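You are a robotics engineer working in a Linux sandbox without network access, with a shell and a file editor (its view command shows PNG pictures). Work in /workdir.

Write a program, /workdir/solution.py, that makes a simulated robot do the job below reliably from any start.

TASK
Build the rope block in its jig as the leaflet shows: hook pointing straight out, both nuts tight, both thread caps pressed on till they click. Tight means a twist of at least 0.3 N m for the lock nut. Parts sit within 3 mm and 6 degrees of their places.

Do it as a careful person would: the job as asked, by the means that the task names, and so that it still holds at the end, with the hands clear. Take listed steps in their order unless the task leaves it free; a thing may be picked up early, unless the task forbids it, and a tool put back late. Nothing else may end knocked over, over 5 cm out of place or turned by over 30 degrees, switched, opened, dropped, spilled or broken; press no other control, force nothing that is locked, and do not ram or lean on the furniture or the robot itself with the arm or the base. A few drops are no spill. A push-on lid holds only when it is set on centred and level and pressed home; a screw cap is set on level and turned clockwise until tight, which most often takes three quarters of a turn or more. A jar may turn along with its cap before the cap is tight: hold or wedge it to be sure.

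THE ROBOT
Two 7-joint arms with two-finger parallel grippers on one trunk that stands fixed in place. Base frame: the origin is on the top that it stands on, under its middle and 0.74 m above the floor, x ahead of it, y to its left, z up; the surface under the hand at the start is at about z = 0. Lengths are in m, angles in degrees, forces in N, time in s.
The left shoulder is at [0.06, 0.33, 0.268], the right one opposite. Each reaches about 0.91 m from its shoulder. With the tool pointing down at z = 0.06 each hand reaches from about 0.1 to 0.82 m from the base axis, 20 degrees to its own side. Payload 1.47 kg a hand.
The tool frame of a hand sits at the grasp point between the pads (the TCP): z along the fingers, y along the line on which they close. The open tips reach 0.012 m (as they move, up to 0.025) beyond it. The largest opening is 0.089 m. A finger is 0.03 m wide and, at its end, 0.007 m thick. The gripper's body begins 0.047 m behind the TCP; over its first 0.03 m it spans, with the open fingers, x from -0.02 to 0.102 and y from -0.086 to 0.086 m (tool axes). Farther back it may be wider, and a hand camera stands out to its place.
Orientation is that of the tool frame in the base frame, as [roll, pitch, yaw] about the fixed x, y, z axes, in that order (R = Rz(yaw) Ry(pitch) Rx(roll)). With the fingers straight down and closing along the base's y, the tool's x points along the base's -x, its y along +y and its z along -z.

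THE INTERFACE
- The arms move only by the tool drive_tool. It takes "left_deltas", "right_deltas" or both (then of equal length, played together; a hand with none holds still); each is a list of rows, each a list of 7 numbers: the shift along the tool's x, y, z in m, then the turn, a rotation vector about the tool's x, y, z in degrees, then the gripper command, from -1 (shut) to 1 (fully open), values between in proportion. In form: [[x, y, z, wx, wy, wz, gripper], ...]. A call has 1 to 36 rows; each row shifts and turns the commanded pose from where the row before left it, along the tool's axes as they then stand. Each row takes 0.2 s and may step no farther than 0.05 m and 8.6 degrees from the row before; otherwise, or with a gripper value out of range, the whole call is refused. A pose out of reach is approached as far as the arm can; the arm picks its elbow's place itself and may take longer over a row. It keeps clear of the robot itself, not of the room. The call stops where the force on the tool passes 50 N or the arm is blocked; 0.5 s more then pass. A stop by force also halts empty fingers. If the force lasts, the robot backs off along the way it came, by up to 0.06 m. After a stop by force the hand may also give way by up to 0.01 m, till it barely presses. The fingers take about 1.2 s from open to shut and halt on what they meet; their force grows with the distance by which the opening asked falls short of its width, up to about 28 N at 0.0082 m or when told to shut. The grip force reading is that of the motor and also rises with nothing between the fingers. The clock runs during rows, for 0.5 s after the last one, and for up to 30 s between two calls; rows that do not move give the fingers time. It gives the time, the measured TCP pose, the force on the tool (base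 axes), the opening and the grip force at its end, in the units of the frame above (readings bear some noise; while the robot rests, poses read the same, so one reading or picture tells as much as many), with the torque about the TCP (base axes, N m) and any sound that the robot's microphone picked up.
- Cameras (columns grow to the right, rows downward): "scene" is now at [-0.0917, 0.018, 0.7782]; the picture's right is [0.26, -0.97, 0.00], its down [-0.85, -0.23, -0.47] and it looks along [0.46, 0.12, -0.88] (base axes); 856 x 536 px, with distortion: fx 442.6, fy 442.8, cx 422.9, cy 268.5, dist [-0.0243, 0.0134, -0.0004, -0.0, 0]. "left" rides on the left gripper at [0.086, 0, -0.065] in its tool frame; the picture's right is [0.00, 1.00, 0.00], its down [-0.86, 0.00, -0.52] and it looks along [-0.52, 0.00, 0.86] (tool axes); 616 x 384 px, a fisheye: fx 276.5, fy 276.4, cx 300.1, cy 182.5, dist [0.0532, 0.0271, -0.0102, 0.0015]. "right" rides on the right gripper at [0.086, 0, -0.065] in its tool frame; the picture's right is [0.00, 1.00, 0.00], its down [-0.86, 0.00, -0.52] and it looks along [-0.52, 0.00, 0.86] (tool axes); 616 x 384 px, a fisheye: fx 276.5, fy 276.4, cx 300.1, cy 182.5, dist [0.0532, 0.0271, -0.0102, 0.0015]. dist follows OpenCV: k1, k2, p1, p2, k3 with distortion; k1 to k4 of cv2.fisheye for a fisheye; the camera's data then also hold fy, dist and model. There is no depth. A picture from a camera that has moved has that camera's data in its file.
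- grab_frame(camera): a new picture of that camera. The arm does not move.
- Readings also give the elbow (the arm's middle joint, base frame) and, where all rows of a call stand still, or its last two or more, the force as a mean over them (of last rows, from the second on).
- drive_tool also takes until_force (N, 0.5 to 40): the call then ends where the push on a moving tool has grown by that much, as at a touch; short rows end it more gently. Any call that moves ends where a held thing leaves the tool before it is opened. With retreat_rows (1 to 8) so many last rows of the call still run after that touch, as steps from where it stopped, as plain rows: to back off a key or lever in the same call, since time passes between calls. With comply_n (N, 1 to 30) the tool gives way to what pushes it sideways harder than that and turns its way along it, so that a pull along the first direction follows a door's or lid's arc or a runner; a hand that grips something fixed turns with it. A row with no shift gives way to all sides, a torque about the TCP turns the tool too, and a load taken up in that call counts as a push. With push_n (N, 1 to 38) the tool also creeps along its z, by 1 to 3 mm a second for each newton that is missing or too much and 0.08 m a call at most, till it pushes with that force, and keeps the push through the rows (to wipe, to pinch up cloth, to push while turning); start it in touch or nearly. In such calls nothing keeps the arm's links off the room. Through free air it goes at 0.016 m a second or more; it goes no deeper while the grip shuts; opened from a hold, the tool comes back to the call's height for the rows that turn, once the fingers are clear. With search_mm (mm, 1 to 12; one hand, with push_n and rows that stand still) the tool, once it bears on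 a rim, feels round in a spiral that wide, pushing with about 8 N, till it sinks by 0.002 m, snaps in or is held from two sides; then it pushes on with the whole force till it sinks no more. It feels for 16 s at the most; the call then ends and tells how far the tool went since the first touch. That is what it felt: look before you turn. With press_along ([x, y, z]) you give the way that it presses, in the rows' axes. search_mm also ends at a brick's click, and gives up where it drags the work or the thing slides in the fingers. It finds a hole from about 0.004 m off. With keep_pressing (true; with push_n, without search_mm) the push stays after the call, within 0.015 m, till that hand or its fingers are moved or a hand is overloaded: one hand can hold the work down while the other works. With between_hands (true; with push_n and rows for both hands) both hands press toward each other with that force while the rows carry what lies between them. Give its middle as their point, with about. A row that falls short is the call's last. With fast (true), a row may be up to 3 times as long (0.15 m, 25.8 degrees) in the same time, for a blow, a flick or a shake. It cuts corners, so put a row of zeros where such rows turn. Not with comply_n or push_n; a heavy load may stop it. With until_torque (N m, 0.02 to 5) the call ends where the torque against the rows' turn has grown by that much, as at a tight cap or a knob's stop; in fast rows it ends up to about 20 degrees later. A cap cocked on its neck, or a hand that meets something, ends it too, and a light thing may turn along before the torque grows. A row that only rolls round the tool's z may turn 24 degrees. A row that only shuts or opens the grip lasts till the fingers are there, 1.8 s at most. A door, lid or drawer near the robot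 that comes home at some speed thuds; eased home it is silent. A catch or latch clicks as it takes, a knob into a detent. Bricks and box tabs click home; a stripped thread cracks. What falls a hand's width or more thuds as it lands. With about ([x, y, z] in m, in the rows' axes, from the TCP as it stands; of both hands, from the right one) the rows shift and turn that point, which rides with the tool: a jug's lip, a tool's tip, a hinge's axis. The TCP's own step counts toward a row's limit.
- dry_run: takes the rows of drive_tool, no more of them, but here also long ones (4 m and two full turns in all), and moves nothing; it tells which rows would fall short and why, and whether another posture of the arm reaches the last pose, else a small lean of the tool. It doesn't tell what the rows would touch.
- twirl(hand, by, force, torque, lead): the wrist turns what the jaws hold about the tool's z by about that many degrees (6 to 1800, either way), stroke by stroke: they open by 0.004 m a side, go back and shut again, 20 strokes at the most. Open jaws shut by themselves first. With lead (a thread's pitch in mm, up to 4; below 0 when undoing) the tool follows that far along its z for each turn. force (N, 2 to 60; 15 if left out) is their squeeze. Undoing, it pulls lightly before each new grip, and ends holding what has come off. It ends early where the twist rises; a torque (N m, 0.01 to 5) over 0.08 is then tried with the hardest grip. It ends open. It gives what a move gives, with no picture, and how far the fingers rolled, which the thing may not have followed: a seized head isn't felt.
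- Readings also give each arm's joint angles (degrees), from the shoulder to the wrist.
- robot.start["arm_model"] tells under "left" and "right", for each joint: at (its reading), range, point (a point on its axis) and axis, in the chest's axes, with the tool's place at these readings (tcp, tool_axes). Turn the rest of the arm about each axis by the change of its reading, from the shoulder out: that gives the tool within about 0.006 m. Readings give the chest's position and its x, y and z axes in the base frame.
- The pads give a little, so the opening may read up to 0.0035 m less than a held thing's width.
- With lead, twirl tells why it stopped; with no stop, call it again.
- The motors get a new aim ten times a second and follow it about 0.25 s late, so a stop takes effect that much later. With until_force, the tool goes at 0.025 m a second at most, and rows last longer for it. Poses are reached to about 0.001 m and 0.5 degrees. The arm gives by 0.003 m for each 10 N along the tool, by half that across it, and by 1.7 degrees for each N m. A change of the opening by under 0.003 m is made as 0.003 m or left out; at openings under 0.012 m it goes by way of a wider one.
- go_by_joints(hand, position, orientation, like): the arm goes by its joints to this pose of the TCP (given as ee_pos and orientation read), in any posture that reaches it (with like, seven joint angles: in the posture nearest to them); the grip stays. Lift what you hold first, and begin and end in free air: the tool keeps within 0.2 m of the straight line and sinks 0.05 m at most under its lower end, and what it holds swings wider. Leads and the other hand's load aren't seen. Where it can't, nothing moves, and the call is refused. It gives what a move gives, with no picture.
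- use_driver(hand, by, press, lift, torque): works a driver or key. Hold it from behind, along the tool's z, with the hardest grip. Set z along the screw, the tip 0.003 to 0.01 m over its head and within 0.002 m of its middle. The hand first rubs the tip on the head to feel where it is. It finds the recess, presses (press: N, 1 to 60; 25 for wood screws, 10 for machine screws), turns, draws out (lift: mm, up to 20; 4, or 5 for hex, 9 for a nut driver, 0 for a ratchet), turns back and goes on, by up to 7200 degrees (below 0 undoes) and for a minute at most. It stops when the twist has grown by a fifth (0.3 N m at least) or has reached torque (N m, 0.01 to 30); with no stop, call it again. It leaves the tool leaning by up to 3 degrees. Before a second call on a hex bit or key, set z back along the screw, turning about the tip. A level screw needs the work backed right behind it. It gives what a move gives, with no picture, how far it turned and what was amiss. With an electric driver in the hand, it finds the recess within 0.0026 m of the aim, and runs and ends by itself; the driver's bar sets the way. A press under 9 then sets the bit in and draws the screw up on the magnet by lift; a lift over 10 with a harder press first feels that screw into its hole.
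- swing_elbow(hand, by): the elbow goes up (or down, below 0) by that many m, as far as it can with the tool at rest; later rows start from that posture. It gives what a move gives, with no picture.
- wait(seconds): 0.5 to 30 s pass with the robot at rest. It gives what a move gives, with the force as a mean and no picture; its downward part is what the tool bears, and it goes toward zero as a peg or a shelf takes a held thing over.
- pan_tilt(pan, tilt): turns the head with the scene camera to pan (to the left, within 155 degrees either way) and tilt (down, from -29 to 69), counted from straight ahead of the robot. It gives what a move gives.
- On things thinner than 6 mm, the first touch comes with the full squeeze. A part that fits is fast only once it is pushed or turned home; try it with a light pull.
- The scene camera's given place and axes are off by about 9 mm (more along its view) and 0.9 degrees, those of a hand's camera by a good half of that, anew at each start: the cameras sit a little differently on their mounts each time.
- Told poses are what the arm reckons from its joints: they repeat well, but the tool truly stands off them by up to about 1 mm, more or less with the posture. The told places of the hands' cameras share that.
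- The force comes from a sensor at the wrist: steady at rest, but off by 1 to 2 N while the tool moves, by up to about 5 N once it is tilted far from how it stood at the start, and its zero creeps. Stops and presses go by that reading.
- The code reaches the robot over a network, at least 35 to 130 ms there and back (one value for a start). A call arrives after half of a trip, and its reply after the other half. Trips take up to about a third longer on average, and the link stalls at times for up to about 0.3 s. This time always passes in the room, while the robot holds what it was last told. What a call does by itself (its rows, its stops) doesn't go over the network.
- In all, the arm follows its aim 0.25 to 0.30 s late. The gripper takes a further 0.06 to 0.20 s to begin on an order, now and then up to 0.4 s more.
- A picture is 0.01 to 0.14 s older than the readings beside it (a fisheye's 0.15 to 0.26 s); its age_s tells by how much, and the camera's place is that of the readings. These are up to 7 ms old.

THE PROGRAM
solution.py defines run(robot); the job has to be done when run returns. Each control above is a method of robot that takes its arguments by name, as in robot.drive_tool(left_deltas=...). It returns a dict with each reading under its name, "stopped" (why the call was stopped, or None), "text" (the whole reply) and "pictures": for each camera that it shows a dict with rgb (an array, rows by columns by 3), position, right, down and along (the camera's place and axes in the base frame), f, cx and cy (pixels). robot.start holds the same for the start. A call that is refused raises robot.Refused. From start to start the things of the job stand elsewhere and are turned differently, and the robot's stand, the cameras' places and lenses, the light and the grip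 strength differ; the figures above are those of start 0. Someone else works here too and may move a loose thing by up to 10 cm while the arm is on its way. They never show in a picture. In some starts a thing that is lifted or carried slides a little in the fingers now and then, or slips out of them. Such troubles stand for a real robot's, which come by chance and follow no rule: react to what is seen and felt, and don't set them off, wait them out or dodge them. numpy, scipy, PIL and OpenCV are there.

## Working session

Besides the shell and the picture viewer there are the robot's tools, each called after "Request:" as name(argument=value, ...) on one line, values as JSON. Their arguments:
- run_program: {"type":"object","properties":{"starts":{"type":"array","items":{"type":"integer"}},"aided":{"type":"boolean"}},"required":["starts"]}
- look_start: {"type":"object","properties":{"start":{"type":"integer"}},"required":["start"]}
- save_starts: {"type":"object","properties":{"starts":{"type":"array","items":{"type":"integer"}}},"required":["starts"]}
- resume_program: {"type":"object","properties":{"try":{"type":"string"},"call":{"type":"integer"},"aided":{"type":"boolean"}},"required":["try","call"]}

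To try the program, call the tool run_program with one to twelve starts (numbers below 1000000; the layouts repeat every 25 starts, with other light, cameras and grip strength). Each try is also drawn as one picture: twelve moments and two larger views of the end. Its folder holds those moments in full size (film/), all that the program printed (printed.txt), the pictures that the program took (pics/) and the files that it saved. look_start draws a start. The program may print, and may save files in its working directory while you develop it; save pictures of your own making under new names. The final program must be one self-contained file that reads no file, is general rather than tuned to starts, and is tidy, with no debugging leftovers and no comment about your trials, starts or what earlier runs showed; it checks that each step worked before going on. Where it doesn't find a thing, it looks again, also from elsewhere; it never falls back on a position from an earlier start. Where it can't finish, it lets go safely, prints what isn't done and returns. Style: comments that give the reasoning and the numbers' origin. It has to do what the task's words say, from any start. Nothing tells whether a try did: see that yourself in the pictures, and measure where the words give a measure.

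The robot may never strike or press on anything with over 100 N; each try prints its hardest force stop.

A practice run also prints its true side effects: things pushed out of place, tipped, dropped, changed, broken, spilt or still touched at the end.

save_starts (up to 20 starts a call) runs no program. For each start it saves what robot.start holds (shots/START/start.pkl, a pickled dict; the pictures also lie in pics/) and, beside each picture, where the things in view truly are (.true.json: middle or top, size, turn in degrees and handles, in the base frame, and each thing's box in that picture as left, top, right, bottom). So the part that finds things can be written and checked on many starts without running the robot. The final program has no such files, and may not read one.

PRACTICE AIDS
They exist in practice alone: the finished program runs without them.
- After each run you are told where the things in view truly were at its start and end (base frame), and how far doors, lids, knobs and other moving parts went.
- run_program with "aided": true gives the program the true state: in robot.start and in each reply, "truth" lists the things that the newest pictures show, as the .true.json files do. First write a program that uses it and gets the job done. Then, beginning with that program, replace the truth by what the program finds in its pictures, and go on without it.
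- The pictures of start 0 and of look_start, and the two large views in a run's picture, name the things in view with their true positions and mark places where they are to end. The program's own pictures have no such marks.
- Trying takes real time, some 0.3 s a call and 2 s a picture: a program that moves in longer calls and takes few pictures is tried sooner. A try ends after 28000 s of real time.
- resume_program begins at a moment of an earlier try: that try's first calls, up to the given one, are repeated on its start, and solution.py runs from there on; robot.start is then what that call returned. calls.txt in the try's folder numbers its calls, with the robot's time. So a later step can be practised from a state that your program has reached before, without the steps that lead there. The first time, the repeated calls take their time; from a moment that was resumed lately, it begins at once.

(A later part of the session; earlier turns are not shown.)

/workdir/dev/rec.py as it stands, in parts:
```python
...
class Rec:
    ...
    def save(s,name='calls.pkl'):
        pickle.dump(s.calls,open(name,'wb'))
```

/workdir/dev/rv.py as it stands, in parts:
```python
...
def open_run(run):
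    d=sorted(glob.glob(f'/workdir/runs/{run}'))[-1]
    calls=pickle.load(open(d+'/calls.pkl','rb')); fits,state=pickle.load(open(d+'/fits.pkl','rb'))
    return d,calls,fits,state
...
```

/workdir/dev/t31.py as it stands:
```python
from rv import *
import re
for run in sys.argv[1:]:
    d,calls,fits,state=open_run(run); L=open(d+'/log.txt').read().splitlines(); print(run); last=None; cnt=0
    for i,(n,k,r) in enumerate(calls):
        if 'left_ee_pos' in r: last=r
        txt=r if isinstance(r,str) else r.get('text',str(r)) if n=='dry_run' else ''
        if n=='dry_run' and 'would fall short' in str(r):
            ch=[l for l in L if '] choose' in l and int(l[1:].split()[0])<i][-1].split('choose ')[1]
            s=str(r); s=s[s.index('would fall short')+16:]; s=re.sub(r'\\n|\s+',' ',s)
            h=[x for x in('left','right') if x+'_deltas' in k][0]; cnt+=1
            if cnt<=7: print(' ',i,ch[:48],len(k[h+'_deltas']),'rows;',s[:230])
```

```bash
cd /workdir && cat src/b_view.py; cat dev/wrap.py dev/rv.py dev/devsol.py dev/res.py dev/ed.py dev/rs.py
```

```text
# --------------------------------------------------------------------------
# Pictures
# --------------------------------------------------------------------------

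def finger_boxes(opening):
    """Both fingers as boxes in the tool's frame (low corner, high corner).

    Seen by the hand's own camera, a finger is 8 mm thick for its last 17 mm and 12 mm
    up to 42 mm; above that its links flare out to the body.
    """
    tip, inner = tip_reach(opening), opening / 2
    boxes = []
    for low, high, thickness in ((0, 0.017, 0.008), (0.017, 0.042, 0.012),
                                 (0.042, 0.054, 0.024), (0.054, 0.072, 0.042)):
        outer = min(inner + thickness, 0.086)
        boxes.append(((-0.0155, inner, tip - high), (0.0155, outer, tip - low)))
        boxes.append(((-0.0155, -outer, tip - high), (0.0155, -inner, tip - low)))
    return boxes


def box_points(low, high, spacing):
    """Points on the surface of a box, about `spacing` apart."""
    axes = [np.linspace(a, b, max(2, math.ceil((b - a) / spacing) + 1)) for a, b in zip(low, high)]
    grid = np.stack(np.meshgrid(*axes), -1).reshape(-1, 3)
    return grid[(np.isclose(grid, low) | np.isclose(grid, high)).any(1)]


def sample(image, pixels):
    """The image's values at pixels given as (..., 2); beyond the border, the border's."""
    at = pixels.reshape(len(pixels), -1, 2).astype(np.float32)
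    values = cv2.remap(image, at, None, cv2.INTER_LINEAR, borderMode=cv2.BORDER_REPLICATE)
    return values.reshape(pixels.shape[:-1] + image.shape[2:])


class View:
    """One fisheye picture of a hand camera with the tool's pose at that moment."""

    def __init__(self, hand, picture):
        self.hand, self.tool, self.opening = hand, hand.pose(), hand.reading("grip_width")
        self.focal = np.array([picture["f"], picture["fy"]], float)
        self.middle = np.array([picture["cx"], picture["cy"]], float)
        self.distortion = np.array(picture["dist"], float)
        self.rgb = cv2.GaussianBlur(picture["rgb"].astype(np.float32), (0, 0), 0.7)
        self.tone = self.against_table()

    def camera(self, mount=None):
        return compose(self.tool, mount or self.hand.mount)

    def project(self, points, mount=None):
        """Pixels (column, row) of points in the base frame; the model is that of cv2.fisheye."""
        q = apply(invert(self.camera(mount)), points)
        radius = np.maximum(np.hypot(q[..., 0], q[..., 1]), 1e-9)
        angle = np.minimum(np.arctan2(radius, q[..., 2]), 1.4)      # the lens ends before 80 degrees
        bent = angle * np.polyval([*self.distortion[::-1], 1.0], angle ** 2)
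        return q[..., :2] * (bent / radius)[..., None] * self.focal + self.middle

    def against_table(self):
        """The picture divided by the table's colour around each place.

        Exposure, colour cast and shading differ from camera to camera; this way the green
        table reads (1, 1, 1) everywhere and every part has a fixed colour.
        """
        rgb = self.rgb + 4.0                                       # keeps black pixels finite
        red, blue = np.log(rgb[..., 0] / rgb[..., 1]), np.log(rgb[..., 2] / rgb[..., 1])
        # Only the ground in front of the robot is sampled, since the wall is greenish too.
        ground = np.stack(np.meshgrid(np.arange(0, 0.75, 0.005), np.arange(-0.4, 0.45, 0.005), [0.0]), -1)
        column, row = np.round(self.project(ground.reshape(-1, 3))).astype(int).T
        seen = (row >= 0) & (row < rgb.shape[0]) & (column >= 0) & (column < rgb.shape[1])
        a, b = red[row[seen], column[seen]], blue[row[seen], column[seen]]
        green = (a + b < -0.18) & (a < 0.12) & (b > -0.6)
        if green.sum() > 150:
            self.hand.table_hue = np.median(a[green]), np.median(b[green])
        a, b = self.hand.table_hue
        table = (np.hypot(red - a, blue - b) < 0.07) & (rgb[..., 1] > 45)
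        small = [cv2.resize(image.astype(np.float32), None, fx=0.125, fy=0.125, interpolation=cv2.INTER_AREA)
                 for image in (table * rgb[..., 1], table)]
        overall = small[0].sum() / small[1].sum() if table.any() else 125.0
        light, weight = (cv2.GaussianBlur(image, (0, 0), 3) for image in small)
        level = cv2.resize((light + 0.01 * overall) / (weight + 0.01), rgb.shape[1::-1])
        return rgb / (level[..., None] * np.exp([a, 0.0, b]).astype(np.float32))

    def unhidden(self, solids=(), margin=3):
        """Mask of the pixels that neither the fingers nor the given convex point sets cover."""
        mask = np.zeros(self.rgb.shape[:2], np.uint8)
        fingers = [apply(self.tool, box_points(*box, 0.015)) for box in finger_boxes(self.opening)]
        for points in [*fingers, *solids]:
            cv2.fillConvexPoly(mask, cv2.convexHull(np.round(self.project(points)).astype(np.int32)), 1)
        mask = cv2.dilate(mask, np.ones((2 * margin + 1,) * 2, np.uint8))
        mask[:3], mask[-40:], mask[:, :25], mask[:, -25:] = 1, 1, 1, 1   # the rim, and the hand's body
        return (1 - mask).astype(np.float32)

    def trace(self, pose, points, tangents, mount=None):
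        """Pixels and unit normals of edge points that are given in a shape's frame."""
        pixels = self.project(apply(pose, points), mount)
        along = self.project(apply(pose, points + 1e-4 * tangents), mount) - pixels
        return pixels, along[:, ::-1] * [1, -1] / (np.linalg.norm(along, axis=1)[:, None] + 1e-12)

    def slope(self, pixels, normals):
        """How fast the colour changes across an edge, in grey levels a pixel."""
        return sample(self.rgb, pixels + 0.5 * normals) - sample(self.rgb, pixels - 0.5 * normals)

    def edges_near(self, pixels, normals, window):
        """Offset along each normal to the nearest strong colour edge, and that edge's strength."""
        steps = np.arange(-2.5 * window, 2.5 * window + 0.1, 0.25)
        along = normals[:, ::-1] * [1, -1]
        line = pixels[:, None] + normals[:, None] * steps[:, None]
        slope = sum(self.slope(line + k * along[:, None], normals[:, None]) for k in (-1, 0, 1))
        slope = np.linalg.norm(slope, axis=-1) / 3
        peak = np.zeros_like(slope, bool)
        peak[:, 1:-1] = (slope[:, 1:-1] >= slope[:, :-2]) & (slope[:, 1:-1] >= slope[:, 2:])
        merit = peak * np.sqrt(slope) * np.exp(-0.5 * (steps / window) ** 2)
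        best = np.clip(merit.argmax(1), 2, len(steps) - 3)
        before, top, after = (slope[np.arange(len(best)), best + k] for k in (-2, 0, 2))
        fine = np.clip(0.25 * (after - before) / np.maximum(2 * top - before - after, 1e-6), -0.25, 0.25)
        return steps[best] + fine, top * peak.any(1)


def fit_edges(views, masks, outline, place, spread, windows=(4.0, 2.0, 1.2, 1.0)):
    """Fits a shape's edges to pictures.

    The unknowns x start at 0 and are expected within `spread`. `place(x)` gives the shape's
    pose and the camera's mount (None for the known one); `outline(x, eye)` gives edge points
    and tangents in the shape's frame for a camera at `eye`. Returns x and the share of the
    edge points that found an edge within a pixel.
    """
    spread = np.array(spread, float)
    x = np.zeros(len(spread))
    for window in windows:
        marks = []
        pose, mount = place(x)
        for view, mask in zip(views, masks):
            eye = apply(invert(pose), view.camera(mount)[0])
            points, tangents = outline(x, eye)
            if not len(points):
                continue
            pixels, normals = view.trace(pose, points, tangents, mount)
            keep = sample(mask, pixels) > 0.5
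            if keep.any():
                offset, strength = view.edges_near(pixels[keep], normals[keep], window)
                # Grain gives slopes up to about 3 grey levels a pixel; 12 is a clean edge.
                marks.append((view, eye, keep, pixels[keep] + offset[:, None] * normals[keep],
                              normals[keep], np.clip((strength - 3) / 9, 0, 1)))
        if not marks:
            return x, 0.0
        weights = np.concatenate([mark[-1] for mark in marks])

        def misses(x):
            pose, mount = place(x)
            return np.concatenate([
                ((view.project(apply(pose, outline(x, eye)[0][keep]), mount) - found) * normals).sum(1)
                for view, eye, keep, found, normals, _ in marks])

        x = spread * least_squares(lambda u: np.r_[misses(u * spread) * weights, 0.5 * u], x / spread,
                                   loss="cauchy", f_scale=0.4 * window, max_nfev=15).x
    return x, float(np.mean((np.abs(misses(x)) < 1.0) & (weights > 0.15)))
"""Development harness: records calls and logs what the program does."""
import sys,time,pickle,traceback; sys.path.insert(0,'/workdir/dev')
import prog, numpy as np
from prog import *
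from rec import Rec
LOG=[]; FITS=[]; STATE=[]
def main(robot,job_hook=None):
    R=Rec(robot)
    def now():
        return next((r['time'] for n,k,r in R.calls[::-1] if 'time' in r),0)
    def log(*a): LOG.append(f'[{len(R.calls)-1} {now():.0f}s] '+' '.join(str(x) for x in a))
    def say(*a): log('!!',*a); str(a[0]).startswith(('Stop','Trace','The ')) and print(str(a[0])[-200:])
    prog.print=say; prog.log=log
    def after(cls,name,fmt):
        f=getattr(cls,name)
        def g(*a,**k):
            r=f(*a,**k); s=fmt(r,*a,**k)
            if s is not None: log(name,s)
            return r
        setattr(cls,name,g)
    def pol(h,p): return np.round(h.polar(p)*[100,1,100,1,1]).astype(int).tolist()
    fl=prog.fit_level; lc=prog.locate; first=[None]
    def locate(views,masks,edges,pose,*a):
        first[0]=pose; return lc(views,masks,edges,pose,*a)
    prog.locate=locate
    def fit_level(views,masks,edges,pose,*a,**k):
        p,q=fl(views,masks,edges,pose,*a,**k); pose=first[0] or pose; first[0]=None; d=compose(invert(pose),p); who=sys._getframe(1)
        while who.f_code.co_name.startswith(('<','locate')) or who.f_code.co_name.startswith('fit'): who=who.f_back
        log('   fit',who.f_code.co_name,(d[0][:2]*1e3).round(2),round(bearing(d[1][:,0]),1),'q',round(q,2))
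        FITS.append(dict(who=who.f_code.co_name,line=len(LOG)-1,calls=[v.call for v in views],pose=p,start=pose,q=q,px=[v.project(apply(p,edges(apply(invert(p),v.camera()[0]))[0])) for v in views],masks=[m>0 for m in masks]))
        return p,q
    prog.fit_level=fit_level
    lk=Hand.look
    def look(h):
        v=lk(h); v.call=len(R.calls)-1; return v
    Hand.look=look
    after(prog,'calibrate',lambda r,v,j:f'{len(v)} {r[0][0].round(4)} {bearing(r[0][1][:,0]):.2f} q {r[1]:.2f}')
    after(Job,'survey',lambda r,j:[(p.kind.name[:5],*p.pose[0][:2].round(3).tolist(),round(float(p.score),2)) for p in j.bench.loose])
    after(Job,'choose',lambda r,j,s:r and f'{s.kind.name} {r[1].pose[0][:2].round(3)} {r[0].name} {pol(r[0],compose(r[1].pose,r[2]))}')
    after(Job,'drag',lambda r,j,p,s:f'{p.kind.name} {s.round(3)} {r}')
    after(Job,'look_at',lambda r,j,s:f'{np.round(s,2)} {r is not None}')
    after(Job,'spare_place',lambda r,*a:r[0].pose[0].round(3))
    after(Job,'feel_for_hole',lambda r,j,h,s:f'{r}')
    after(Hand,'lower',lambda r,h,g,f,*a:f'{r*1e3:.1f} F{h.reading("ft_force")} M{h.reading("moment")}')
    after(Hand,'grip',lambda r,h,o:f'{r*1e3:.1f}' if o==0 else None)
    after(Job,'seated',lambda r,j,h,s,*a:f'{s.name()} {r}')
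    after(Job,'twist',lambda r,*a:f'{r:.2f}')
    do=Job.put_on
    def do2(j,step):
        log('=====',step.name())
        STATE.append(dict(call=len(R.calls)-1,steps=len(j.steps),mounts=[h.mount for h in j.hands],hues=[h.table_hue for h in j.hands],aims=[h.aim for h in j.hands],openings=[h.opening for h in j.hands],active=j.mover.active and j.mover.active.name,
            bench={k:getattr(j.bench,k) for k in('leaflet','walls','rack','spanner','jig','plate')},loose=[(p.kind.name,p.pose,p.score) for p in j.bench.loose]))
        return do(j,step)
    Job.put_on=do2
    t0=time.process_time()
    try: (job_hook or prog.run)(R)
    except Exception: say(traceback.format_exc()[-900:])
    finally:
        for i,(n,k,r) in enumerate(R.calls):
            if n=='twirl' or 'heard' in r: LOG.append(f'#{i} {n} {r.get("fingers rolled")} {r.get("heard")} {(r.get("stopped") or "")[:75]}')
        LOG.append(f'cpu {time.process_time()-t0:.0f}')
        R.save(); open('log.txt','w').write('\n'.join(LOG)+'\n'); pickle.dump((FITS,STATE),open('fits.pkl','wb'))
"""Rebuilds hands and views of a run made with the harness."""
from data import *
import sys
def open_run(run):
    d=sorted(glob.glob(f'/workdir/runs/{run}'))[-1]
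    calls=pickle.load(open(d+'/calls.pkl','rb')); fits,state=pickle.load(open(d+'/fits.pkl','rb'))
    return d,calls,fits,state
def views(calls,state=None,upto=10**9):
    rb=Fake(calls[0][2]); H={n:Hand(rb,n) for n in('left','right')}; V={}
    if state:
        for h,m in zip(H.values(),state[0]['mounts']): h.mount=m
    for i,(n,k,r) in enumerate(calls[:upto]):
        if 'left_ee_pos' in r:
            for h in H.values(): h.reply=r
        if n=='grab_frame':
            p=r['pictures'][k['camera']]; v=V[i]=View(H[k['camera']],p); v.call=i; v.truth=r.get('truth',[]); v.pic=p
    return H,V
def crops(calls,f,size=380,label=''):
    out=[]
    for c,px,m in zip(f['calls'],f['px'],f['masks']):
        rgb=list(calls[c][2]['pictures'].values())[0]['rgb']
        if not len(px): continue
        mid=(px.min(0)+px.max(0))/2; s=min(6,size/(np.ptp(px,axis=0).max()+40))
        M=np.array([[s,0,size/2-s*mid[0]],[0,s,size/2-s*mid[1]]]); im=cv2.warpAffine(rgb,M,(size,size),flags=cv2.INTER_CUBIC)
        for p,ok in zip(px,sample(m.astype(np.float32),px)>.5): cv2.circle(im,tuple(np.round(M@[*p,1]).astype(int)),1,(0,255,255) if ok else (255,0,255),-1)
        cv2.putText(im,f"{label}{c} {f['who'][-8:]} {f['q']:.2f}",(3,14),0,.5,(255,255,0)); out.append(im)
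    return out
def job_at(calls,state,k=0):
    st=state[k]; j=Job(Fake(calls[0][2]))
    for h,m,a,o in zip(j.hands,st['mounts'],st['aims'],st['openings']): h.mount,h.aim,h.opening=m,a,o
    for key,v in st['bench'].items(): setattr(j.bench,key,v)
    KS={s.kind.name:s.kind for s in STEPS}
    j.bench.loose=[Part(KS[n],p,s) for n,p,s in st['loose']]; done=len(STEPS)-st['steps']
    j.steps=STEPS[done:]; j.bench.built=[Part(s.kind,flat_pose((s.x,0),s.seat)) for s in STEPS[:done]]
    j.mover.active=next((h for h in j.hands if h.name==st['active']),None)
    return j
def why(j,h,pose,op,solids,load=None):
    b=j.bench
    if not h.reaches(pose): return 'reach'
    m=min((b.clearance(h,pose,op,[s],load),i) for i,s in enumerate(solids)); s=solids[m[1]]
    return f'gap {m[0]*1e3:.1f} arm {b.clearance(h,pose,op,[])*1e3:.1f} at {s.pose[0].round(3)} ext {s.extent.round(3)}'
import sys; sys.path.insert(0,'/workdir/dev')
import wrap
def run(robot): wrap.main(robot)
"""Goes on with a recorded try from the beginning of step k, with the present program."""
import wrap
from rv import *
def resume(robot,run,k,then=None):
    d,calls,fits,state=open_run(run); H,V=views(calls,state,state[0]['call']+1)
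    def hook(R):
        j=job_at(calls,state,k); j.robot=R; built=j.bench.built; j.bench.built=[]
        j.chart=Map(*TABLE,.00125)
        for v in list(V.values())[:26]: j.chart.add(v,j.bench.screens())
        j.bench.built=built
        for h,hue in zip(j.hands,state[k]['hues']): h.robot=R; h.reply=R.start; h.table_hue=hue
        if then: return then(j)
        j.get_ready=j.survey=lambda:None; J=prog.Job; prog.Job=lambda r:j; prog.run(R)
    wrap.main(robot,hook)
if __name__=='__main__':
    d,calls,fits,state=open_run(sys.argv[1]); print([(k,STEPS[k].kind.name[:5],s['call']) for k,s in enumerate(state)])
import glob
def rep(old,new,count=1):
    hits=[f for f in sorted(glob.glob('/workdir/src/[a-z]_*.py')) if old in open(f).read()]
    assert len(hits)==1 or (count==0 and hits),(len(hits),old)
    for f in hits:
        s=open(f).read(); assert count==0 or s.count(old)==count,(s.count(old),old)
        open(f,'w').write(s.replace(old,new))
def between(a,b,new):
    "replaces from the start of a up to (not including) b"
    hits=[f for f in sorted(glob.glob('/workdir/src/[a-z]_*.py')) if a in open(f).read()]
    assert len(hits)==1,(len(hits),a)
    s=open(hits[0]).read(); assert s.count(a)==1,a; i=s.index(a); k=s.index(b,i) if b else len(s)
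    open(hits[0],'w').write(s[:i]+new+s[k:])
"""Short summary of the runs of a batch."""
import sys,glob,re,pickle,numpy as np
for d in sorted(glob.glob(f'/workdir/runs/{sys.argv[1]}*'),key=lambda d:int(d.split('start')[-1])):
    try: L=open(d+'/log.txt').read().splitlines()
    except Exception: print(d,'no log'); continue
    o=[]; step=''
    for l in L:
        if '=====' in l: step=l.split('===== ')[1].replace(' on the ','/').replace(' pin at ','').replace(' mm','')
        m=re.search(r' q ([\d.]+)',l)
        if '!!' in l: o.append(l[:150].replace(' on the ','/').replace(' pin at ','').replace('the commanded pose is now the measured one',''))
        elif re.search(r'drag|spare_place|seated .*False',l) and 'fit' not in l: o.append(l[:70])
        elif m and float(m[1])<.55 and 'survey' not in l: o.append(step+' '+re.sub(r'\s+',' ',l))
    n=sum('look_at' in l for l in L); p=sum(bool(re.search(r'lower ([2-9]|\d\d)',l)) for l in L)
    print(d.split('/')[-1],f'looks {n} pecks {p} twist',*[l.split()[-1] for l in L if '] twist' in l],L[-1]); print('   '+'\n   '.join(o[:int(sys.argv[2]) if sys.argv[2:] else 12]))
```

```bash
cd /workdir && grep -n "" runs/030_start416/log.txt | sed -n '/divider plate on the main pin at 48/,/seated/p' | cut -c1-220 | head -60; cd dev; python3 - <<'E'
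from rv import *
d,calls,fits,state=open_run('030_start416')
for i in range(296,345):
    n,k,r=calls[i]
    kk={a:(len(b) if 'deltas' in a else b) for a,b in k.items() if a!='press_along'}
    if 'left_ee_pos' in r:
        print(i,n,kk,round(r['time'],1),r['left_ee_pos'],r['left_orientation'],r['left_ft_force'],r['left_moment'],r['left_grip_width'],(r['stopped'] or '')[:90])
    else: print(i,n)
E
```

```text
80:[293 440s] ===== divider plate on the main pin at 48 mm
81:[293 440s] choose divider plate [0.742 0.043] left [74, -23, 4, 37, -12]
82:[300 452s]    fit measure [-0.07  0.22] 0.5 q 1.0
83:[300 452s]    fit measure [-0.01 -2.2 ] -6.3 q 0.28
84:[300 452s] choose divider plate [0.709 0.048] left [71, -23, 4, 22, -6]
85:[304 455s]    fit measure [ 0.39 -0.03] 0.1 q 1.0
86:[304 455s]    fit measure [ 0.11 -2.99] -4.9 q 0.25
87:[304 455s]    fit measure [-10.81  -1.51] -0.0 q 1.0
88:[307 459s] lower -0.6 F[-0.1, 0.1, 0.4] M[-0.01, -0.03, -0.02]
89:[308 461s] grip 58.0
90:[317 469s]    fit measure_held [-0.38 -0.1 ] -0.1 q 0.98
91:[317 469s]    fit measure_pins [0.05 0.35] -0.0 q 0.83
92:[320 478s] lower 25.4 F[-0.7, 0.4, 0.3] M[-0.03, -0.03, -0.02]
93:[324 484s] feel_for_hole True
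94:[326 486s] lower 21.5 F[-2.7, 1.8, 0.0] M[0.03, -0.03, -0.03]
95:[328 489s] feel_for_hole True
96:[330 492s] lower 16.2 F[-2.7, 2.7, -0.8] M[0.0, -0.02, 0.03]
97:[332 495s] feel_for_hole True
98:[333 496s] !! divider plate on the main pin at 48 mm: the divider plate slipped out of the fingers
99:[339 501s]    fit measure_pins [0.5  3.04] 4.2 q 0.44
100:[342 503s]    fit measure_pins [-0.17 -3.14] -2.1 q 0.43
101:[342 503s] seated divider plate on the main pin at 48 mm False
143:[539 778s] !! Stopped: no divider plate is to be seen. Not done: divider plate on the main pin at 48 mm and the 7 steps after it.
144:cpu 37
296 go_by_joints {'hand': 'left', 'position': [0.5677511739784441, 0.11792313530471704, 0.35], 'orientation': [180.0, 0.0, 13.999999999999956], 'like': [22.658060853341485, -25.0, 0.0, 135.0, 0.0, 70.0, 36.65806085334145]} 446.6 [0.5676, 0.1194, 0.3504] [180.0, 0.0, 14.0] [-0.1, 0.2, 0.4] [0.0, -0.03, -0.02] 0.0887 
297 dry_run
298 drive_tool {'left_deltas': 11} 450.6 [0.7448, 0.0443, 0.1137] [-180.0, -11.9, 14.0] [-0.2, 0.2, 0.3] [-0.02, -0.03, -0.03] 0.072 
299 wait {'seconds': 0.5} 451.6 [0.7448, 0.0444, 0.1136] [-180.0, -11.9, 14.0] [-0.5, 0.2, 0.4] [-0.02, -0.05, -0.02] 0.072 
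300 grab_frame
301 dry_run
302 drive_tool {'left_deltas': 5} 453.8 [0.7105, 0.0478, 0.1121] [179.8, -5.9, -1.5] [-0.5, 0.0, 0.6] [0.02, -0.06, -0.03] 0.072 
303 wait {'seconds': 0.5} 454.9 [0.7106, 0.0477, 0.1122] [179.8, -5.9, -1.5] [-0.7, 0.1, 0.3] [0.0, -0.1, -0.02] 0.072 
304 grab_frame
305 dry_run
306 drive_tool {'left_deltas': 5} 457.1 [0.7106, 0.0475, 0.0608] [179.8, -5.9, -1.5] [-0.6, 0.2, 0.5] [-0.01, -0.09, -0.02] 0.072 
307 drive_tool {'left_deltas': 6, 'until_force': 6} 458.9 [0.7105, 0.0476, 0.0369] [179.8, -5.9, -1.5] [-0.1, 0.1, 0.4] [-0.01, -0.03, -0.02] 0.072 
308 drive_tool {'left_deltas': 2} 460.6 [0.7103, 0.0477, 0.0371] [179.8, -6.0, -1.5] [-0.1, 0.2, 0.2] [-0.03, -0.08, -0.03] 0.058 
309 drive_tool {'left_deltas': 3} 461.8 [0.71, 0.048, 0.0818] [179.8, -5.9, -1.5] [0.0, 0.2, -1.5] [-0.01, 0.0, -0.02] 0.058 
310 dry_run
311 drive_tool {'left_deltas': 12} 465.0 [0.4035, 0.0611, 0.1575] [179.8, -6.0, -1.1] [-0.4, 0.2, -0.9] [-0.01, -0.05, -0.02] 0.058 
312 wait {'seconds': 0.5} 466.0 [0.4038, 0.061, 0.1575] [179.8, -6.0, -1.1] [-0.1, 0.0, -0.7] [0.03, -0.01, -0.02] 0.058 
313 grab_frame
314 dry_run
315 drive_tool {'left_deltas': 6} 467.9 [0.4008, -0.0588, 0.1574] [179.8, -6.0, -1.2] [-0.4, 0.2, -0.8] [-0.02, -0.04, -0.02] 0.058 
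316 wait {'seconds': 0.5} 468.9 [0.4008, -0.0583, 0.1573] [179.8, -6.0, -1.1] [-0.3, 0.2, -0.8] [-0.01, -0.03, -0.02] 0.058 
317 grab_frame
318 drive_tool {'left_deltas': 3} 471.0 [0.4322, 0.0002, 0.158] [179.7, -6.6, -1.2] [-0.7, 0.0, -0.9] [0.01, -0.08, -0.01] 0.058 
319 drive_tool {'left_deltas': 6} 472.8 [0.4323, 0.0, 0.1234] [179.6, -6.9, -0.7] [-0.3, 0.1, -1.0] [0.0, -0.04, -0.02] 0.058 
320 drive_tool {'left_deltas': 36, 'until_force': 1.5} 478.1 [0.4336, 0.0001, 0.0973] [179.6, -6.9, -0.7] [-0.7, 0.4, 0.3] [-0.03, -0.03, -0.02] 0.058 stopped in row 24 (left hand): the force on the tool changed by as much as was asked; the 
321 drive_tool {'left_deltas': 5, 'push_n': 2} 479.7 [0.4336, 0.0002, 0.0973] [179.6, -6.8, -0.7] [-0.4, 0.3, 0.8] [0.0, -0.03, -0.02] 0.058 
322 drive_tool {'left_deltas': 5, 'push_n': 2} 481.2 [0.4332, -0.0008, 0.0971] [179.9, -6.7, -0.9] [-2.7, 1.8, 1.3] [-0.01, -0.05, -0.02] 0.058 
323 drive_tool {'left_deltas': 5, 'push_n': 2} 482.8 [0.4334, 0.0004, 0.097] [179.8, -6.9, -1.4] [-1.1, 0.8, 0.5] [-0.01, -0.04, 0.01] 0.058 
324 drive_tool {'left_deltas': 5, 'push_n': 2} 484.4 [0.4324, 0.0002, 0.0953] [180.0, -6.7, -0.3] [-1.9, 2.7, 1.4] [0.09, 0.0, -0.03] 0.058 
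325 drive_tool {'left_deltas': 1} 485.1 [0.4324, 0.0002, 0.0953] [180.0, -6.7, -0.3] [-1.6, 2.7, 1.3] [0.07, 0.02, -0.02] 0.058 
326 drive_tool {'left_deltas': 20, 'until_force': 1.5} 486.2 [0.4326, -0.0, 0.0934] [179.9, -6.7, -0.4] [-2.7, 1.8, 0.0] [0.03, -0.03, -0.03] 0.058 stopped in row 3 (left hand): the force on the tool changed by as much as was asked; the c
327 drive_tool {'left_deltas': 5, 'push_n': 2} 487.8 [0.4325, -0.0002, 0.0927] [-179.9, -6.5, 0.1] [-3.0, 2.3, 0.7] [0.02, 0.01, -0.02] 0.058 
328 drive_tool {'left_deltas': 5, 'push_n': 2} 489.4 [0.4326, -0.0009, 0.0902] [179.8, -6.7, -0.1] [-4.5, 2.9, -0.2] [0.05, 0.0, 0.09] 0.058 
329 drive_tool {'left_deltas': 1} 490.1 [0.4327, -0.0012, 0.0903] [179.8, -6.7, 0.0] [-3.7, 3.9, 0.2] [0.03, 0.03, 0.1] 0.058 
330 drive_tool {'left_deltas': 16, 'until_force': 1.5} 491.6 [0.4324, -0.0013, 0.0881] [180.0, -6.6, 0.0] [-2.7, 2.7, -0.8] [0.0, -0.02, 0.03] 0.058 stopped in row 5 (left hand): the force on the tool changed by as much as was asked; the c
331 drive_tool {'left_deltas': 5, 'push_n': 2} 493.1 [0.4323, -0.0012, 0.0867] [179.8, -6.7, 0.1] [-2.3, 2.9, -0.9] [0.05, -0.1, 0.03] 0.058 
332 drive_tool {'left_deltas': 5, 'push_n': 2} 494.9 [0.4342, 0.0055, 0.0851] [-178.8, -6.5, 0.1] [-2.1, 10.4, 2.0] [0.49, -0.05, -0.12] 0.0348 stopped in row 5 (left hand): the held thing left the tool; the commanded pose is now the 
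333 drive_tool {'left_deltas': 1} 495.6 [0.4342, 0.0064, 0.0852] [-178.2, -6.5, -0.2] [-4.5, 12.6, 3.7] [0.62, 0.0, -0.06] 0.0344 
334 drive_tool {'left_deltas': 3} 497.0 [0.4339, 0.0001, 0.1309] [-179.7, -6.8, -0.4] [0.0, -0.2, -10.0] [-0.01, -0.05, -0.03] 0.0091 
335 drive_tool {'left_deltas': 1} 497.8 [0.4344, 0.0052, 0.1301] [-179.0, -6.4, 0.3] [-0.3, 0.4, -10.0] [-0.05, -0.08, -0.02] 0.0091 
336 drive_tool {'left_deltas': 1} 498.7 [0.4338, 0.0057, 0.1495] [-178.9, -6.4, 0.2] [-1.8, 0.3, -9.9] [-0.02, -0.18, 0.0] 0.0091 
337 drive_tool {'left_deltas': 1} 500.0 [0.4008, 0.0007, 0.1501] [179.9, -0.1, 0.4] [-0.4, 0.2, 0.3] [0.0, -0.06, -0.02] 0.0821 
338 wait {'seconds': 0.5} 501.0 [0.4009, 0.0007, 0.1501] [179.9, -0.1, 0.4] [-0.5, 0.1, 0.6] [0.01, -0.07, -0.02] 0.0887 
339 grab_frame
340 drive_tool {'left_deltas': 1} 501.9 [0.4011, -0.0289, 0.15] [180.0, 0.0, 0.4] [-0.3, -0.3, 0.3] [0.05, -0.04, -0.03] 0.0887 
341 wait {'seconds': 0.5} 502.9 [0.4009, -0.0287, 0.15] [179.9, -0.1, 0.4] [-0.6, 0.1, 0.3] [0.01, -0.1, -0.03] 0.0887 
342 grab_frame
343 dry_run
344 drive_tool {'left_deltas': 8} 505.3 [0.4348, 0.0059, 0.2405] [-179.8, -0.1, -40.9] [-0.5, 0.5, 0.2] [-0.05, -0.07, -0.03] 0.0887 
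```

```bash
cd /workdir && cat dev/rec.py dev/data.py | head -60; cat > solution.py <<'E'
import numpy as np
from PIL import Image
def run(robot):
    r=robot.wait(seconds=0.5)
    for c in ('left','scene'):
        g=robot.grab_frame(camera=c)
        Image.fromarray(g['pictures'][c]['rgb']).save(f'my_{c}.png')
        print([t for t in g.get('truth',[]) if 'divider' in str(t.get('name')) or 'base' in str(t.get('name'))])
    print(r['left_ee_pos'],r['left_ft_force'],r['left_gripper_force'])
E
ls runs/030_start416; sed -n '330,336p' runs/030_start416/calls.txt | cut -c1-200
```

```text
import pickle, numpy as np
class Rec:
    "Development only: passes calls on to the robot and keeps them for offline study."
    def __init__(s,robot):
        s._r=robot; s.start=robot.start; s.Refused=robot.Refused; s.calls=[('start',{},robot.start)]
    def __getattr__(s,name):
        f=getattr(s._r,name)
        def g(**kw):
            r=f(**kw); s.calls.append((name,kw,r)); return r
        return g
    def save(s,name='calls.pkl'):
        pickle.dump(s.calls,open(name,'wb'))
import pickle,glob,numpy as np
import prog
from prog import *
class Fake:
    def __init__(s,start): s.start=start
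def load(run):
    "hands, [(call number, View)], truth at first sight"
    d=glob.glob(f'/workdir/runs/{run}*')[0] if '/' not in run else run
    calls=pickle.load(open(d+'/calls.pkl','rb')); rb=Fake(calls[0][2])
    H={n:Hand(rb,n) for n in('left','right')}; V=[]; T=[]
    for i,(n,k,r) in enumerate(calls):
        if 'left_ee_pos' in r:
            for h in H.values(): h.reply=r
        for c,p in r.get('pictures',{}).items():
            if c in H:
                v=View(H[c],p); v.call=i; v.truth=r.get('truth',[]); v.pic=p; V.append(v)
        for t in r.get('truth',[]):
            if not any(o['name']==t['name'] and np.hypot(*np.subtract(o['centre'][:2],t['centre'][:2]))<.012 for o in T): T.append(t)
    return H,V,T
def ortho(v,im,x0,x1,y0,y1,z,res):
    g=np.mgrid[x1:x0:-res,y1:y0:-res]; uv=v.project(np.dstack([g[0],g[1],np.full_like(g[0],z)])).astype(np.float32)
    return cv2.remap(im,uv[...,0],uv[...,1],cv2.INTER_LINEAR)
def sheet(ims,cols,out='/tmp/m_a.png',scale=1):
    ims=[np.clip(i,0,255).astype(np.uint8) for i in ims]; ims=[np.dstack([i]*3) if i.ndim==2 else i for i in ims]
    if scale!=1: ims=[cv2.resize(i,None,fx=scale,fy=scale,interpolation=cv2.INTER_AREA if scale<1 else cv2.INTER_CUBIC) for i in ims]
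    h=max(i.shape[0] for i in ims);w=max(i.shape[1] for i in ims)
    W=np.zeros((h*((len(ims)+cols-1)//cols),w*cols,3),np.uint8)
    for k,i in enumerate(ims): W[k//cols*h:k//cols*h+i.shape[0],k%cols*w:k%cols*w+i.shape[1]]=i
    cv2.imwrite(out,W[...,::-1])
def calibrated(run):
    from t3 import calib
    from t2 import calviews
    H,V,T=load(run)
    for n in H:
        vs,c,yaw=calviews(V,n,T); H[n].told=H[n].mount
        H[n].mount=calib(vs,c,yaw,False)[3][1]
    return H,V,T
calls.pkl
calls.txt
film
film.png
fits.pkl
log.txt
pics
printed.txt
solution.py
330 491.6 s drive_tool
331 493.1 s drive_tool
332 494.9 s drive_tool
333 495.6 s drive_tool
334 497.0 s drive_tool
335 497.8 s drive_tool
336 498.7 s drive_tool
```

```bash
cd /workdir && sed -n '/spacer on the hook pin at 52/,$p' runs/030_start417/log.txt | grep -v "fit measure" | cut -c1-170 | head -90; python3 dev/t31.py 030_start417 2>&1 | cut -c1-330 | head -40
```

```text
[337 522s] ===== spacer on the hook pin at 52 mm
[337 522s] choose spacer [0.164 0.324] left [10, -4, 3, 4, 10]
[342 534s] !! spacer on the hook pin at 52 mm: the left arm cannot get there
[342 534s] choose spacer [0.164 0.324] left [10, -4, 3, 4, 10]
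[347 548s] !! spacer on the hook pin at 52 mm: the left arm cannot get there
[347 548s] choose spacer [0.164 0.324] left [11, -3, 3, 3, 28]
[355 560s] !! spacer on the hook pin at 52 mm: the left arm cannot reach down there
[355 560s] choose spacer [0.161 0.322] left [11, -4, 3, 4, 28]
[364 575s] !! spacer on the hook pin at 52 mm: the left arm cannot reach down there
[364 575s] choose spacer [0.161 0.322] left [11, -4, 3, 4, 28]
[370 591s] !! spacer on the hook pin at 52 mm: the left arm cannot get there
[370 591s] choose spacer [0.161 0.322] left [10, -5, 3, -25, 20]
[374 603s] !! spacer on the hook pin at 52 mm: the left arm cannot get there
[374 603s] choose spacer [0.161 0.322] left [11, -6, 3, -24, 28]
[382 615s] !! spacer on the hook pin at 52 mm: the left arm cannot reach down there
[382 615s] choose spacer [0.161 0.323] left [11, -3, 3, 33, 28]
[383 615s] !! spacer on the hook pin at 52 mm: the left arm cannot get there
[383 615s] choose spacer [0.161 0.323] left [11, -3, 3, 33, 28]
[393 633s] !! spacer on the hook pin at 52 mm: the left arm cannot reach down there
[393 633s] choose spacer [0.161 0.322] left [11, -5, 3, -10, 28]
[403 650s] !! spacer on the hook pin at 52 mm: the left arm cannot reach down there
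[403 650s] choose spacer [0.161 0.322] left [11, -5, 3, -10, 28]
[408 661s] !! spacer on the hook pin at 52 mm: the left arm cannot get there
[408 661s] choose spacer [0.161 0.322] left [11, -3, 3, 18, 28]
[416 673s] !! spacer on the hook pin at 52 mm: the left arm cannot reach down there
[416 673s] choose spacer [0.161 0.322] left [11, -4, 3, 19, 28]
[425 688s] !! spacer on the hook pin at 52 mm: the left arm cannot reach down there
[425 688s] choose spacer [0.161 0.322] left [11, -6, 3, -39, 28]
[435 705s] !! spacer on the hook pin at 52 mm: the left arm cannot reach down there
[435 705s] choose spacer [0.161 0.323] left [11, -6, 3, -39, 28]
[441 720s] !! spacer on the hook pin at 52 mm: the left arm cannot get there
[441 720s] choose spacer [0.161 0.323] left [10, -2, 3, 47, 28]
[446 735s] !! spacer on the hook pin at 52 mm: the left arm cannot get there
[446 735s] drag spacer [ 0.035 -0.061  0.   ] False
[453 759s] look_at [0.16 0.32] True
[453 759s] choose spacer [0.165 0.323] left [10, -3, 3, -12, 10]
[458 768s] !! spacer on the hook pin at 52 mm: the left arm cannot get there
[458 768s] choose spacer [0.165 0.323] left [11, -2, 3, 47, 28]
[462 777s] !! spacer on the hook pin at 52 mm: the left arm cannot get there
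[462 777s] choose spacer [0.165 0.323] left [11, -9, 3, 114, -40]
[464 780s] !! spacer on the hook pin at 52 mm: the left arm cannot get there
[464 780s] choose spacer [0.165 0.323] left [11, -9, 3, 114, -40]
[468 793s] !! spacer on the hook pin at 52 mm: the left arm cannot get there
[468 793s] choose spacer [0.165 0.323] right [65, 81, 3, 24, -40]
[472 804s] !! spacer on the hook pin at 52 mm: the right arm cannot get there
[472 804s] choose spacer [0.165 0.323] left [11, 2, 3, -107, -40]
[475 810s] !! spacer on the hook pin at 52 mm: the left arm cannot get there
[475 810s] choose spacer [0.165 0.323] left [11, 2, 3, -107, -40]
[479 822s] !! spacer on the hook pin at 52 mm: the left arm cannot get there
[479 822s] drag spacer [ 0.035 -0.061  0.   ] False
[486 845s] look_at [0.16 0.32] True
[486 845s] drag spacer [ 0.035 -0.061  0.   ] False
[490 858s] look_at [0.16 0.32] True
[490 858s] drag spacer [ 0.035 -0.061  0.   ] False
[494 871s] look_at [0.16 0.32] True
[494 871s] drag spacer [ 0.035 -0.061  0.   ] False
[498 884s] look_at [0.16 0.32] True
[498 884s] drag spacer [ 0.035 -0.061  0.   ] False
[502 897s] look_at [0.16 0.32] True
[502 897s] drag spacer [ 0.035 -0.061  0.   ] False
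[506 910s] look_at [0.16 0.32] True
[506 910s] drag spacer [ 0.035 -0.061  0.   ] False
[510 923s] look_at [0.16 0.32] True
[510 923s] drag spacer [ 0.035 -0.061  0.   ] False
[514 936s] look_at [0.16 0.32] True
[514 936s] !! spacer on the hook pin at 52 mm: no hand can get at a spacer
[514 936s] drag spacer [ 0.035 -0.061  0.   ] False
[518 950s] look_at [0.16 0.32] True
[518 950s] drag spacer [ 0.035 -0.061  0.   ] False
[522 963s] look_at [0.16 0.32] True
[522 963s] drag spacer [ 0.035 -0.061  0.   ] False
[526 976s] look_at [0.16 0.32] True
[526 976s] drag spacer [ 0.035 -0.061  0.   ] False
[530 990s] look_at [0.16 0.32] True
[530 990s] drag spacer [ 0.035 -0.061  0.   ] False
[534 1003s] look_at [0.16 0.32] True
[534 1003s] drag spacer [ 0.035 -0.061  0.   ] False
[538 1017s] look_at [0.16 0.32] True
[538 1017s] drag spacer [ 0.035 -0.061  0.   ] False
[542 1031s] look_at [0.16 0.32] True
[542 1031s] drag spacer [ 0.035 -0.061  0.   ] False
[546 1045s] look_at [0.16 0.32] True
[546 1045s] !! spacer on the hook pin at 52 mm: no hand can get at a spacer
[546 1045s] !! Stopped: the spacer does not get onto its pin. Not done: spacer on the hook pin at 52 mm and the 6 steps after it.
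cpu 228
030_start417
  342 spacer [0.164 0.324] left [10, -4, 3, 4, 10] 11 rows; : row 10 (row 10: the arm would meet the robot's body; short by 0.017 m and 1.0 degrees; no clear posture reaches the last pose from here; it does with the tool turned by [-10.0, 11.0, 2.0] degrees about the base axes)", 'left han
  347 spacer [0.164 0.324] left [10, -4, 3, 4, 10] 11 rows; : row 8 (row 8: the arm would meet the robot's body; short by 0.007 m and 0.0 degrees; no clear posture reaches the last pose from here; it does with the tool turned by [-10.0, 11.0, 2.0] degrees about the base axes)", 'left hand 
  355 spacer [0.164 0.324] left [11, -3, 3, 3, 28] 8 rows; : row 5, 6, 7, 8 (row 5: the arm would meet the robot's body; short by 0.017 m and 0.0 degrees; another posture of the arm reaches the last pose)", 'left hand would fall short': "row 5, 6, 7, 8 (row 5: the arm would meet the robot
  364 spacer [0.161 0.322] left [11, -4, 3, 4, 28] 8 rows; : row 5, 6, 7, 8 (row 5: the arm would meet the robot's body; short by 0.017 m and 0.0 degrees; another posture of the arm reaches the last pose)", 'left hand would fall short': "row 5, 6, 7, 8 (row 5: the arm would meet the robot
  370 spacer [0.161 0.322] left [11, -4, 3, 4, 28] 10 rows; : row 9 (row 9: the arm would meet the robot's body; short by 0.034 m and 4.0 degrees; another posture of the arm reaches the last pose)", 'left hand would fall short': "row 9 (row 9: the arm would meet the robot's body; short by 
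  374 spacer [0.161 0.322] left [10, -5, 3, -25, 20] 11 rows; : row 10 (row 10: the arm would meet the robot's body; short by 0.02 m and 1.0 degrees; another posture of the arm reaches the last pose)", 'left hand would fall short': "row 10 (row 10: the arm would meet the robot's body; short 
  382 spacer [0.161 0.322] left [11, -6, 3, -24, 28] 8 rows; : row 5, 6, 7, 8 (row 5: the arm would meet the robot's body; short by 0.018 m and 0.0 degrees; another posture of the arm reaches the last pose)", 'left hand would fall short': "row 5, 6, 7, 8 (row 5: the arm would meet the robot
```

Request:
resume_program(try="030_start416", call=331, aided=true)

```text
start 416: the program ran to its end; ended at 494 s after 3 calls; force stops 0; side effects: block divider1 is still touched; picture: runs/031_start416/film.png
truly, at the start (base frame, m): rope sheave middle [0.497, -0.116, 0.008], turned -147.0 degrees; rope sheave middle [0.237, 0.1, 0.008], turned 128.0 degrees; rope sheave middle [0.156, -0.257, 0.008], turned -130.0 degrees; divider plate middle [0.725, -0.061, 0.016], turned 1.0 degrees; black spacer middle [0.467, -0.185, 0.008], turned -95.0 degrees; divider plate middle [0.725, 0.047, 0.016], turned -2.0 degrees; black spacer middle [0.316, 0.067, 0.008], turned -63.0 degrees; top cheek plate middle [0.725, 0.128, 0.017], turned -3.0 degrees; brass hook bush middle [0.305, -0.139, 0.008], turned 87.0 degrees; lifting hook middle [0.065, 0.115, 0.008], turned 136.0 degrees; lock nut middle [0.393, 0.136, 0.006], turned 91.0 degrees; thread cap middle [0.258, -0.027, 0.008], turned 75.0 degrees; lock nut middle [0.161, 0.253, 0.006], turned -150.0 degrees; thread cap middle [0.62, 0.025, 0.008], turned 176.0 degrees; pinned cheek plate middle [0.446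, 0.0, 0.051], turned 0.0 degrees; block leaflet middle [0.508, 0.336, 0.133], turned -4.0 degrees
truly, at the end (base frame, m): rope sheave middle [0.431, -0.001, 0.02], turned -176.0 degrees; rope sheave middle [0.431, -0.001, 0.04], turned 53.0 degrees; rope sheave middle [0.156, -0.257, 0.008], turned -130.0 degrees; divider plate middle [0.448, -0.001, 0.03], turned 0.0 degrees; black spacer middle [0.416, -0.13, 0.008], turned -102.0 degrees; divider plate middle [0.447, -0.002, 0.066], turned 0.0 degrees; black spacer middle [0.477, -0.001, 0.02], turned -116.0 degrees; top cheek plate middle [0.725, 0.128, 0.017], turned -3.0 degrees; brass hook bush middle [0.477, 0.0, 0.04], turned 44.0 degrees; lifting hook middle [0.511, 0.0, 0.04], turned -2.0 degrees; lock nut middle [0.393, 0.136, 0.006], turned 91.0 degrees; thread cap middle [0.258, -0.027, 0.008], turned 75.0 degrees; lock nut middle [0.161, 0.253, 0.006], turned -150.0 degrees; thread cap middle [0.62, 0.025, 0.008], turned 176.0 degrees; pinned cheek plate middle [0.447, -0.001, 0.051], turned 0.0 degrees; block leaflet middle [0.508, 0.336, 0.133], turned -4.0 degrees
[{'name': 'divider plate', 'centre': [0.448, -0.001, 0.03], 'size': [0.09, 0.058, 0.004], 'yaw': 0.0, 'tilt': 0, 'foot_top_z': [0.028, 0.032]}, {'name': 'divider plate', 'centre': [0.447, -0.002, 0.066], 'size': [0.09, 0.058, 0.004], 'yaw': 0.0, 'tilt': 0, 'foot_top_z': [0.063, 0.068]}]
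[{'name': 'divider plate', 'centre': [0.448, -0.001, 0.03], 'size': [0.09, 0.058, 0.004], 'yaw': 0.0, 'tilt': 0, 'foot_top_z': [0.028, 0.032]}, {'name': 'divider plate', 'centre': [0.447, -0.002, 0.066], 'size': [0.09, 0.058, 0.004], 'yaw': 0.0, 'tilt': 0, 'foot_top_z': [0.063, 0.068]}]
[0.4322, -0.0011, 0.0868] [-2.4, 3.0, -1.0] 27.3
```

```bash
cd /workdir && python3 dev/t31.py 030_start417 2>&1 | cut -c1-260 | tail -n +8 | head -30; cat dev/t35.py | head -60; grep -n "spacer" runs/030_start417/log.txt | head -12 | cut -c1-400
```

```text
  382 spacer [0.161 0.322] left [11, -6, 3, -24, 28] 8 rows; : row 5, 6, 7, 8 (row 5: the arm would meet the robot's body; short by 0.018 m and 0.0 degrees; another posture of the arm reaches the last pose)", 'left hand would fall short': "row 5, 6, 7, 8 (row 
from rv import *
d,calls,fits,state=open_run('028_start418')
am=calls[0][2]['arm_model']['left']; chest=np.array([0,0,.268])
def fk(q):
    T=(np.zeros(3),np.eye(3)); pts=[]
    for a,b,p,ax in zip(q,am['at'],am['point'],am['axis']):
        p=np.array(p); pts.append(apply(T,p)+chest)
        R=Rotation.from_rotvec(np.array(ax)/np.linalg.norm(ax)*(a-b),degrees=True).as_matrix(); T=compose(T,(p-R@p,R))
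    pos,R=compose(T,(np.array(am['tcp']),np.array(am['tool_axes']).T))
    return (pos+chest,R),pts
def ik(goal,q0,j5):
    def res(q):
        (p,R),_=fk(q); return np.r_[(p-goal[0])*100,Rotation.from_matrix(R.T@goal[1]).as_rotvec()*20,(q[4]-j5)*.1]
    r=least_squares(res,q0); return r.x,r.cost
if __name__=='__main__':
  print(fk([0.2, -54.8, -0.3, 174.8, -0.1, 70.0, 0.1])[0])
  H,V=views(calls,state,5); h=H['left']
  for r,z in ((.3,.2),(.24,.15),(.24,.1),(.2,.12),(.16,.03),(.10,.03)):
    g=h.from_polar(r,0,z,0,0); q=np.array([0,-40,0,160,0,60,0.]); print(r,z)
    for j5 in range(0,181,20):
        q,c=ik(g,q,j5); _,P=fk(q); print('  ',q.round(0),round(c,3),'elbow',(P[3]-[.06,.33,0]).round(2),'wrist',(P[4]-[.06,.33,0]).round(2))
5:[104 139s] ===== spacer on the hook pin at 12 mm
6:[104 139s] choose spacer [0.271 0.191] left [25, -33, 3, 3, 0]
11:[116 164s] !! spacer on the hook pin at 12 mm: the fingers closed to 0 mm on the spacer
12:[117 165s] choose spacer [0.269 0.194] left [25, -33, 3, 3, 0]
15:[121 169s] choose spacer [0.224 0.117] left [27, -52, 3, 7, 0]
24:[147 211s] seated spacer on the hook pin at 12 mm True
98:[337 522s] ===== spacer on the hook pin at 52 mm
99:[337 522s] choose spacer [0.164 0.324] left [10, -4, 3, 4, 10]
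100:[342 534s] !! spacer on the hook pin at 52 mm: the left arm cannot get there
101:[342 534s] choose spacer [0.164 0.324] left [10, -4, 3, 4, 10]
102:[347 548s] !! spacer on the hook pin at 52 mm: the left arm cannot get there
103:[347 548s] choose spacer [0.164 0.324] left [11, -3, 3, 3, 28]
```

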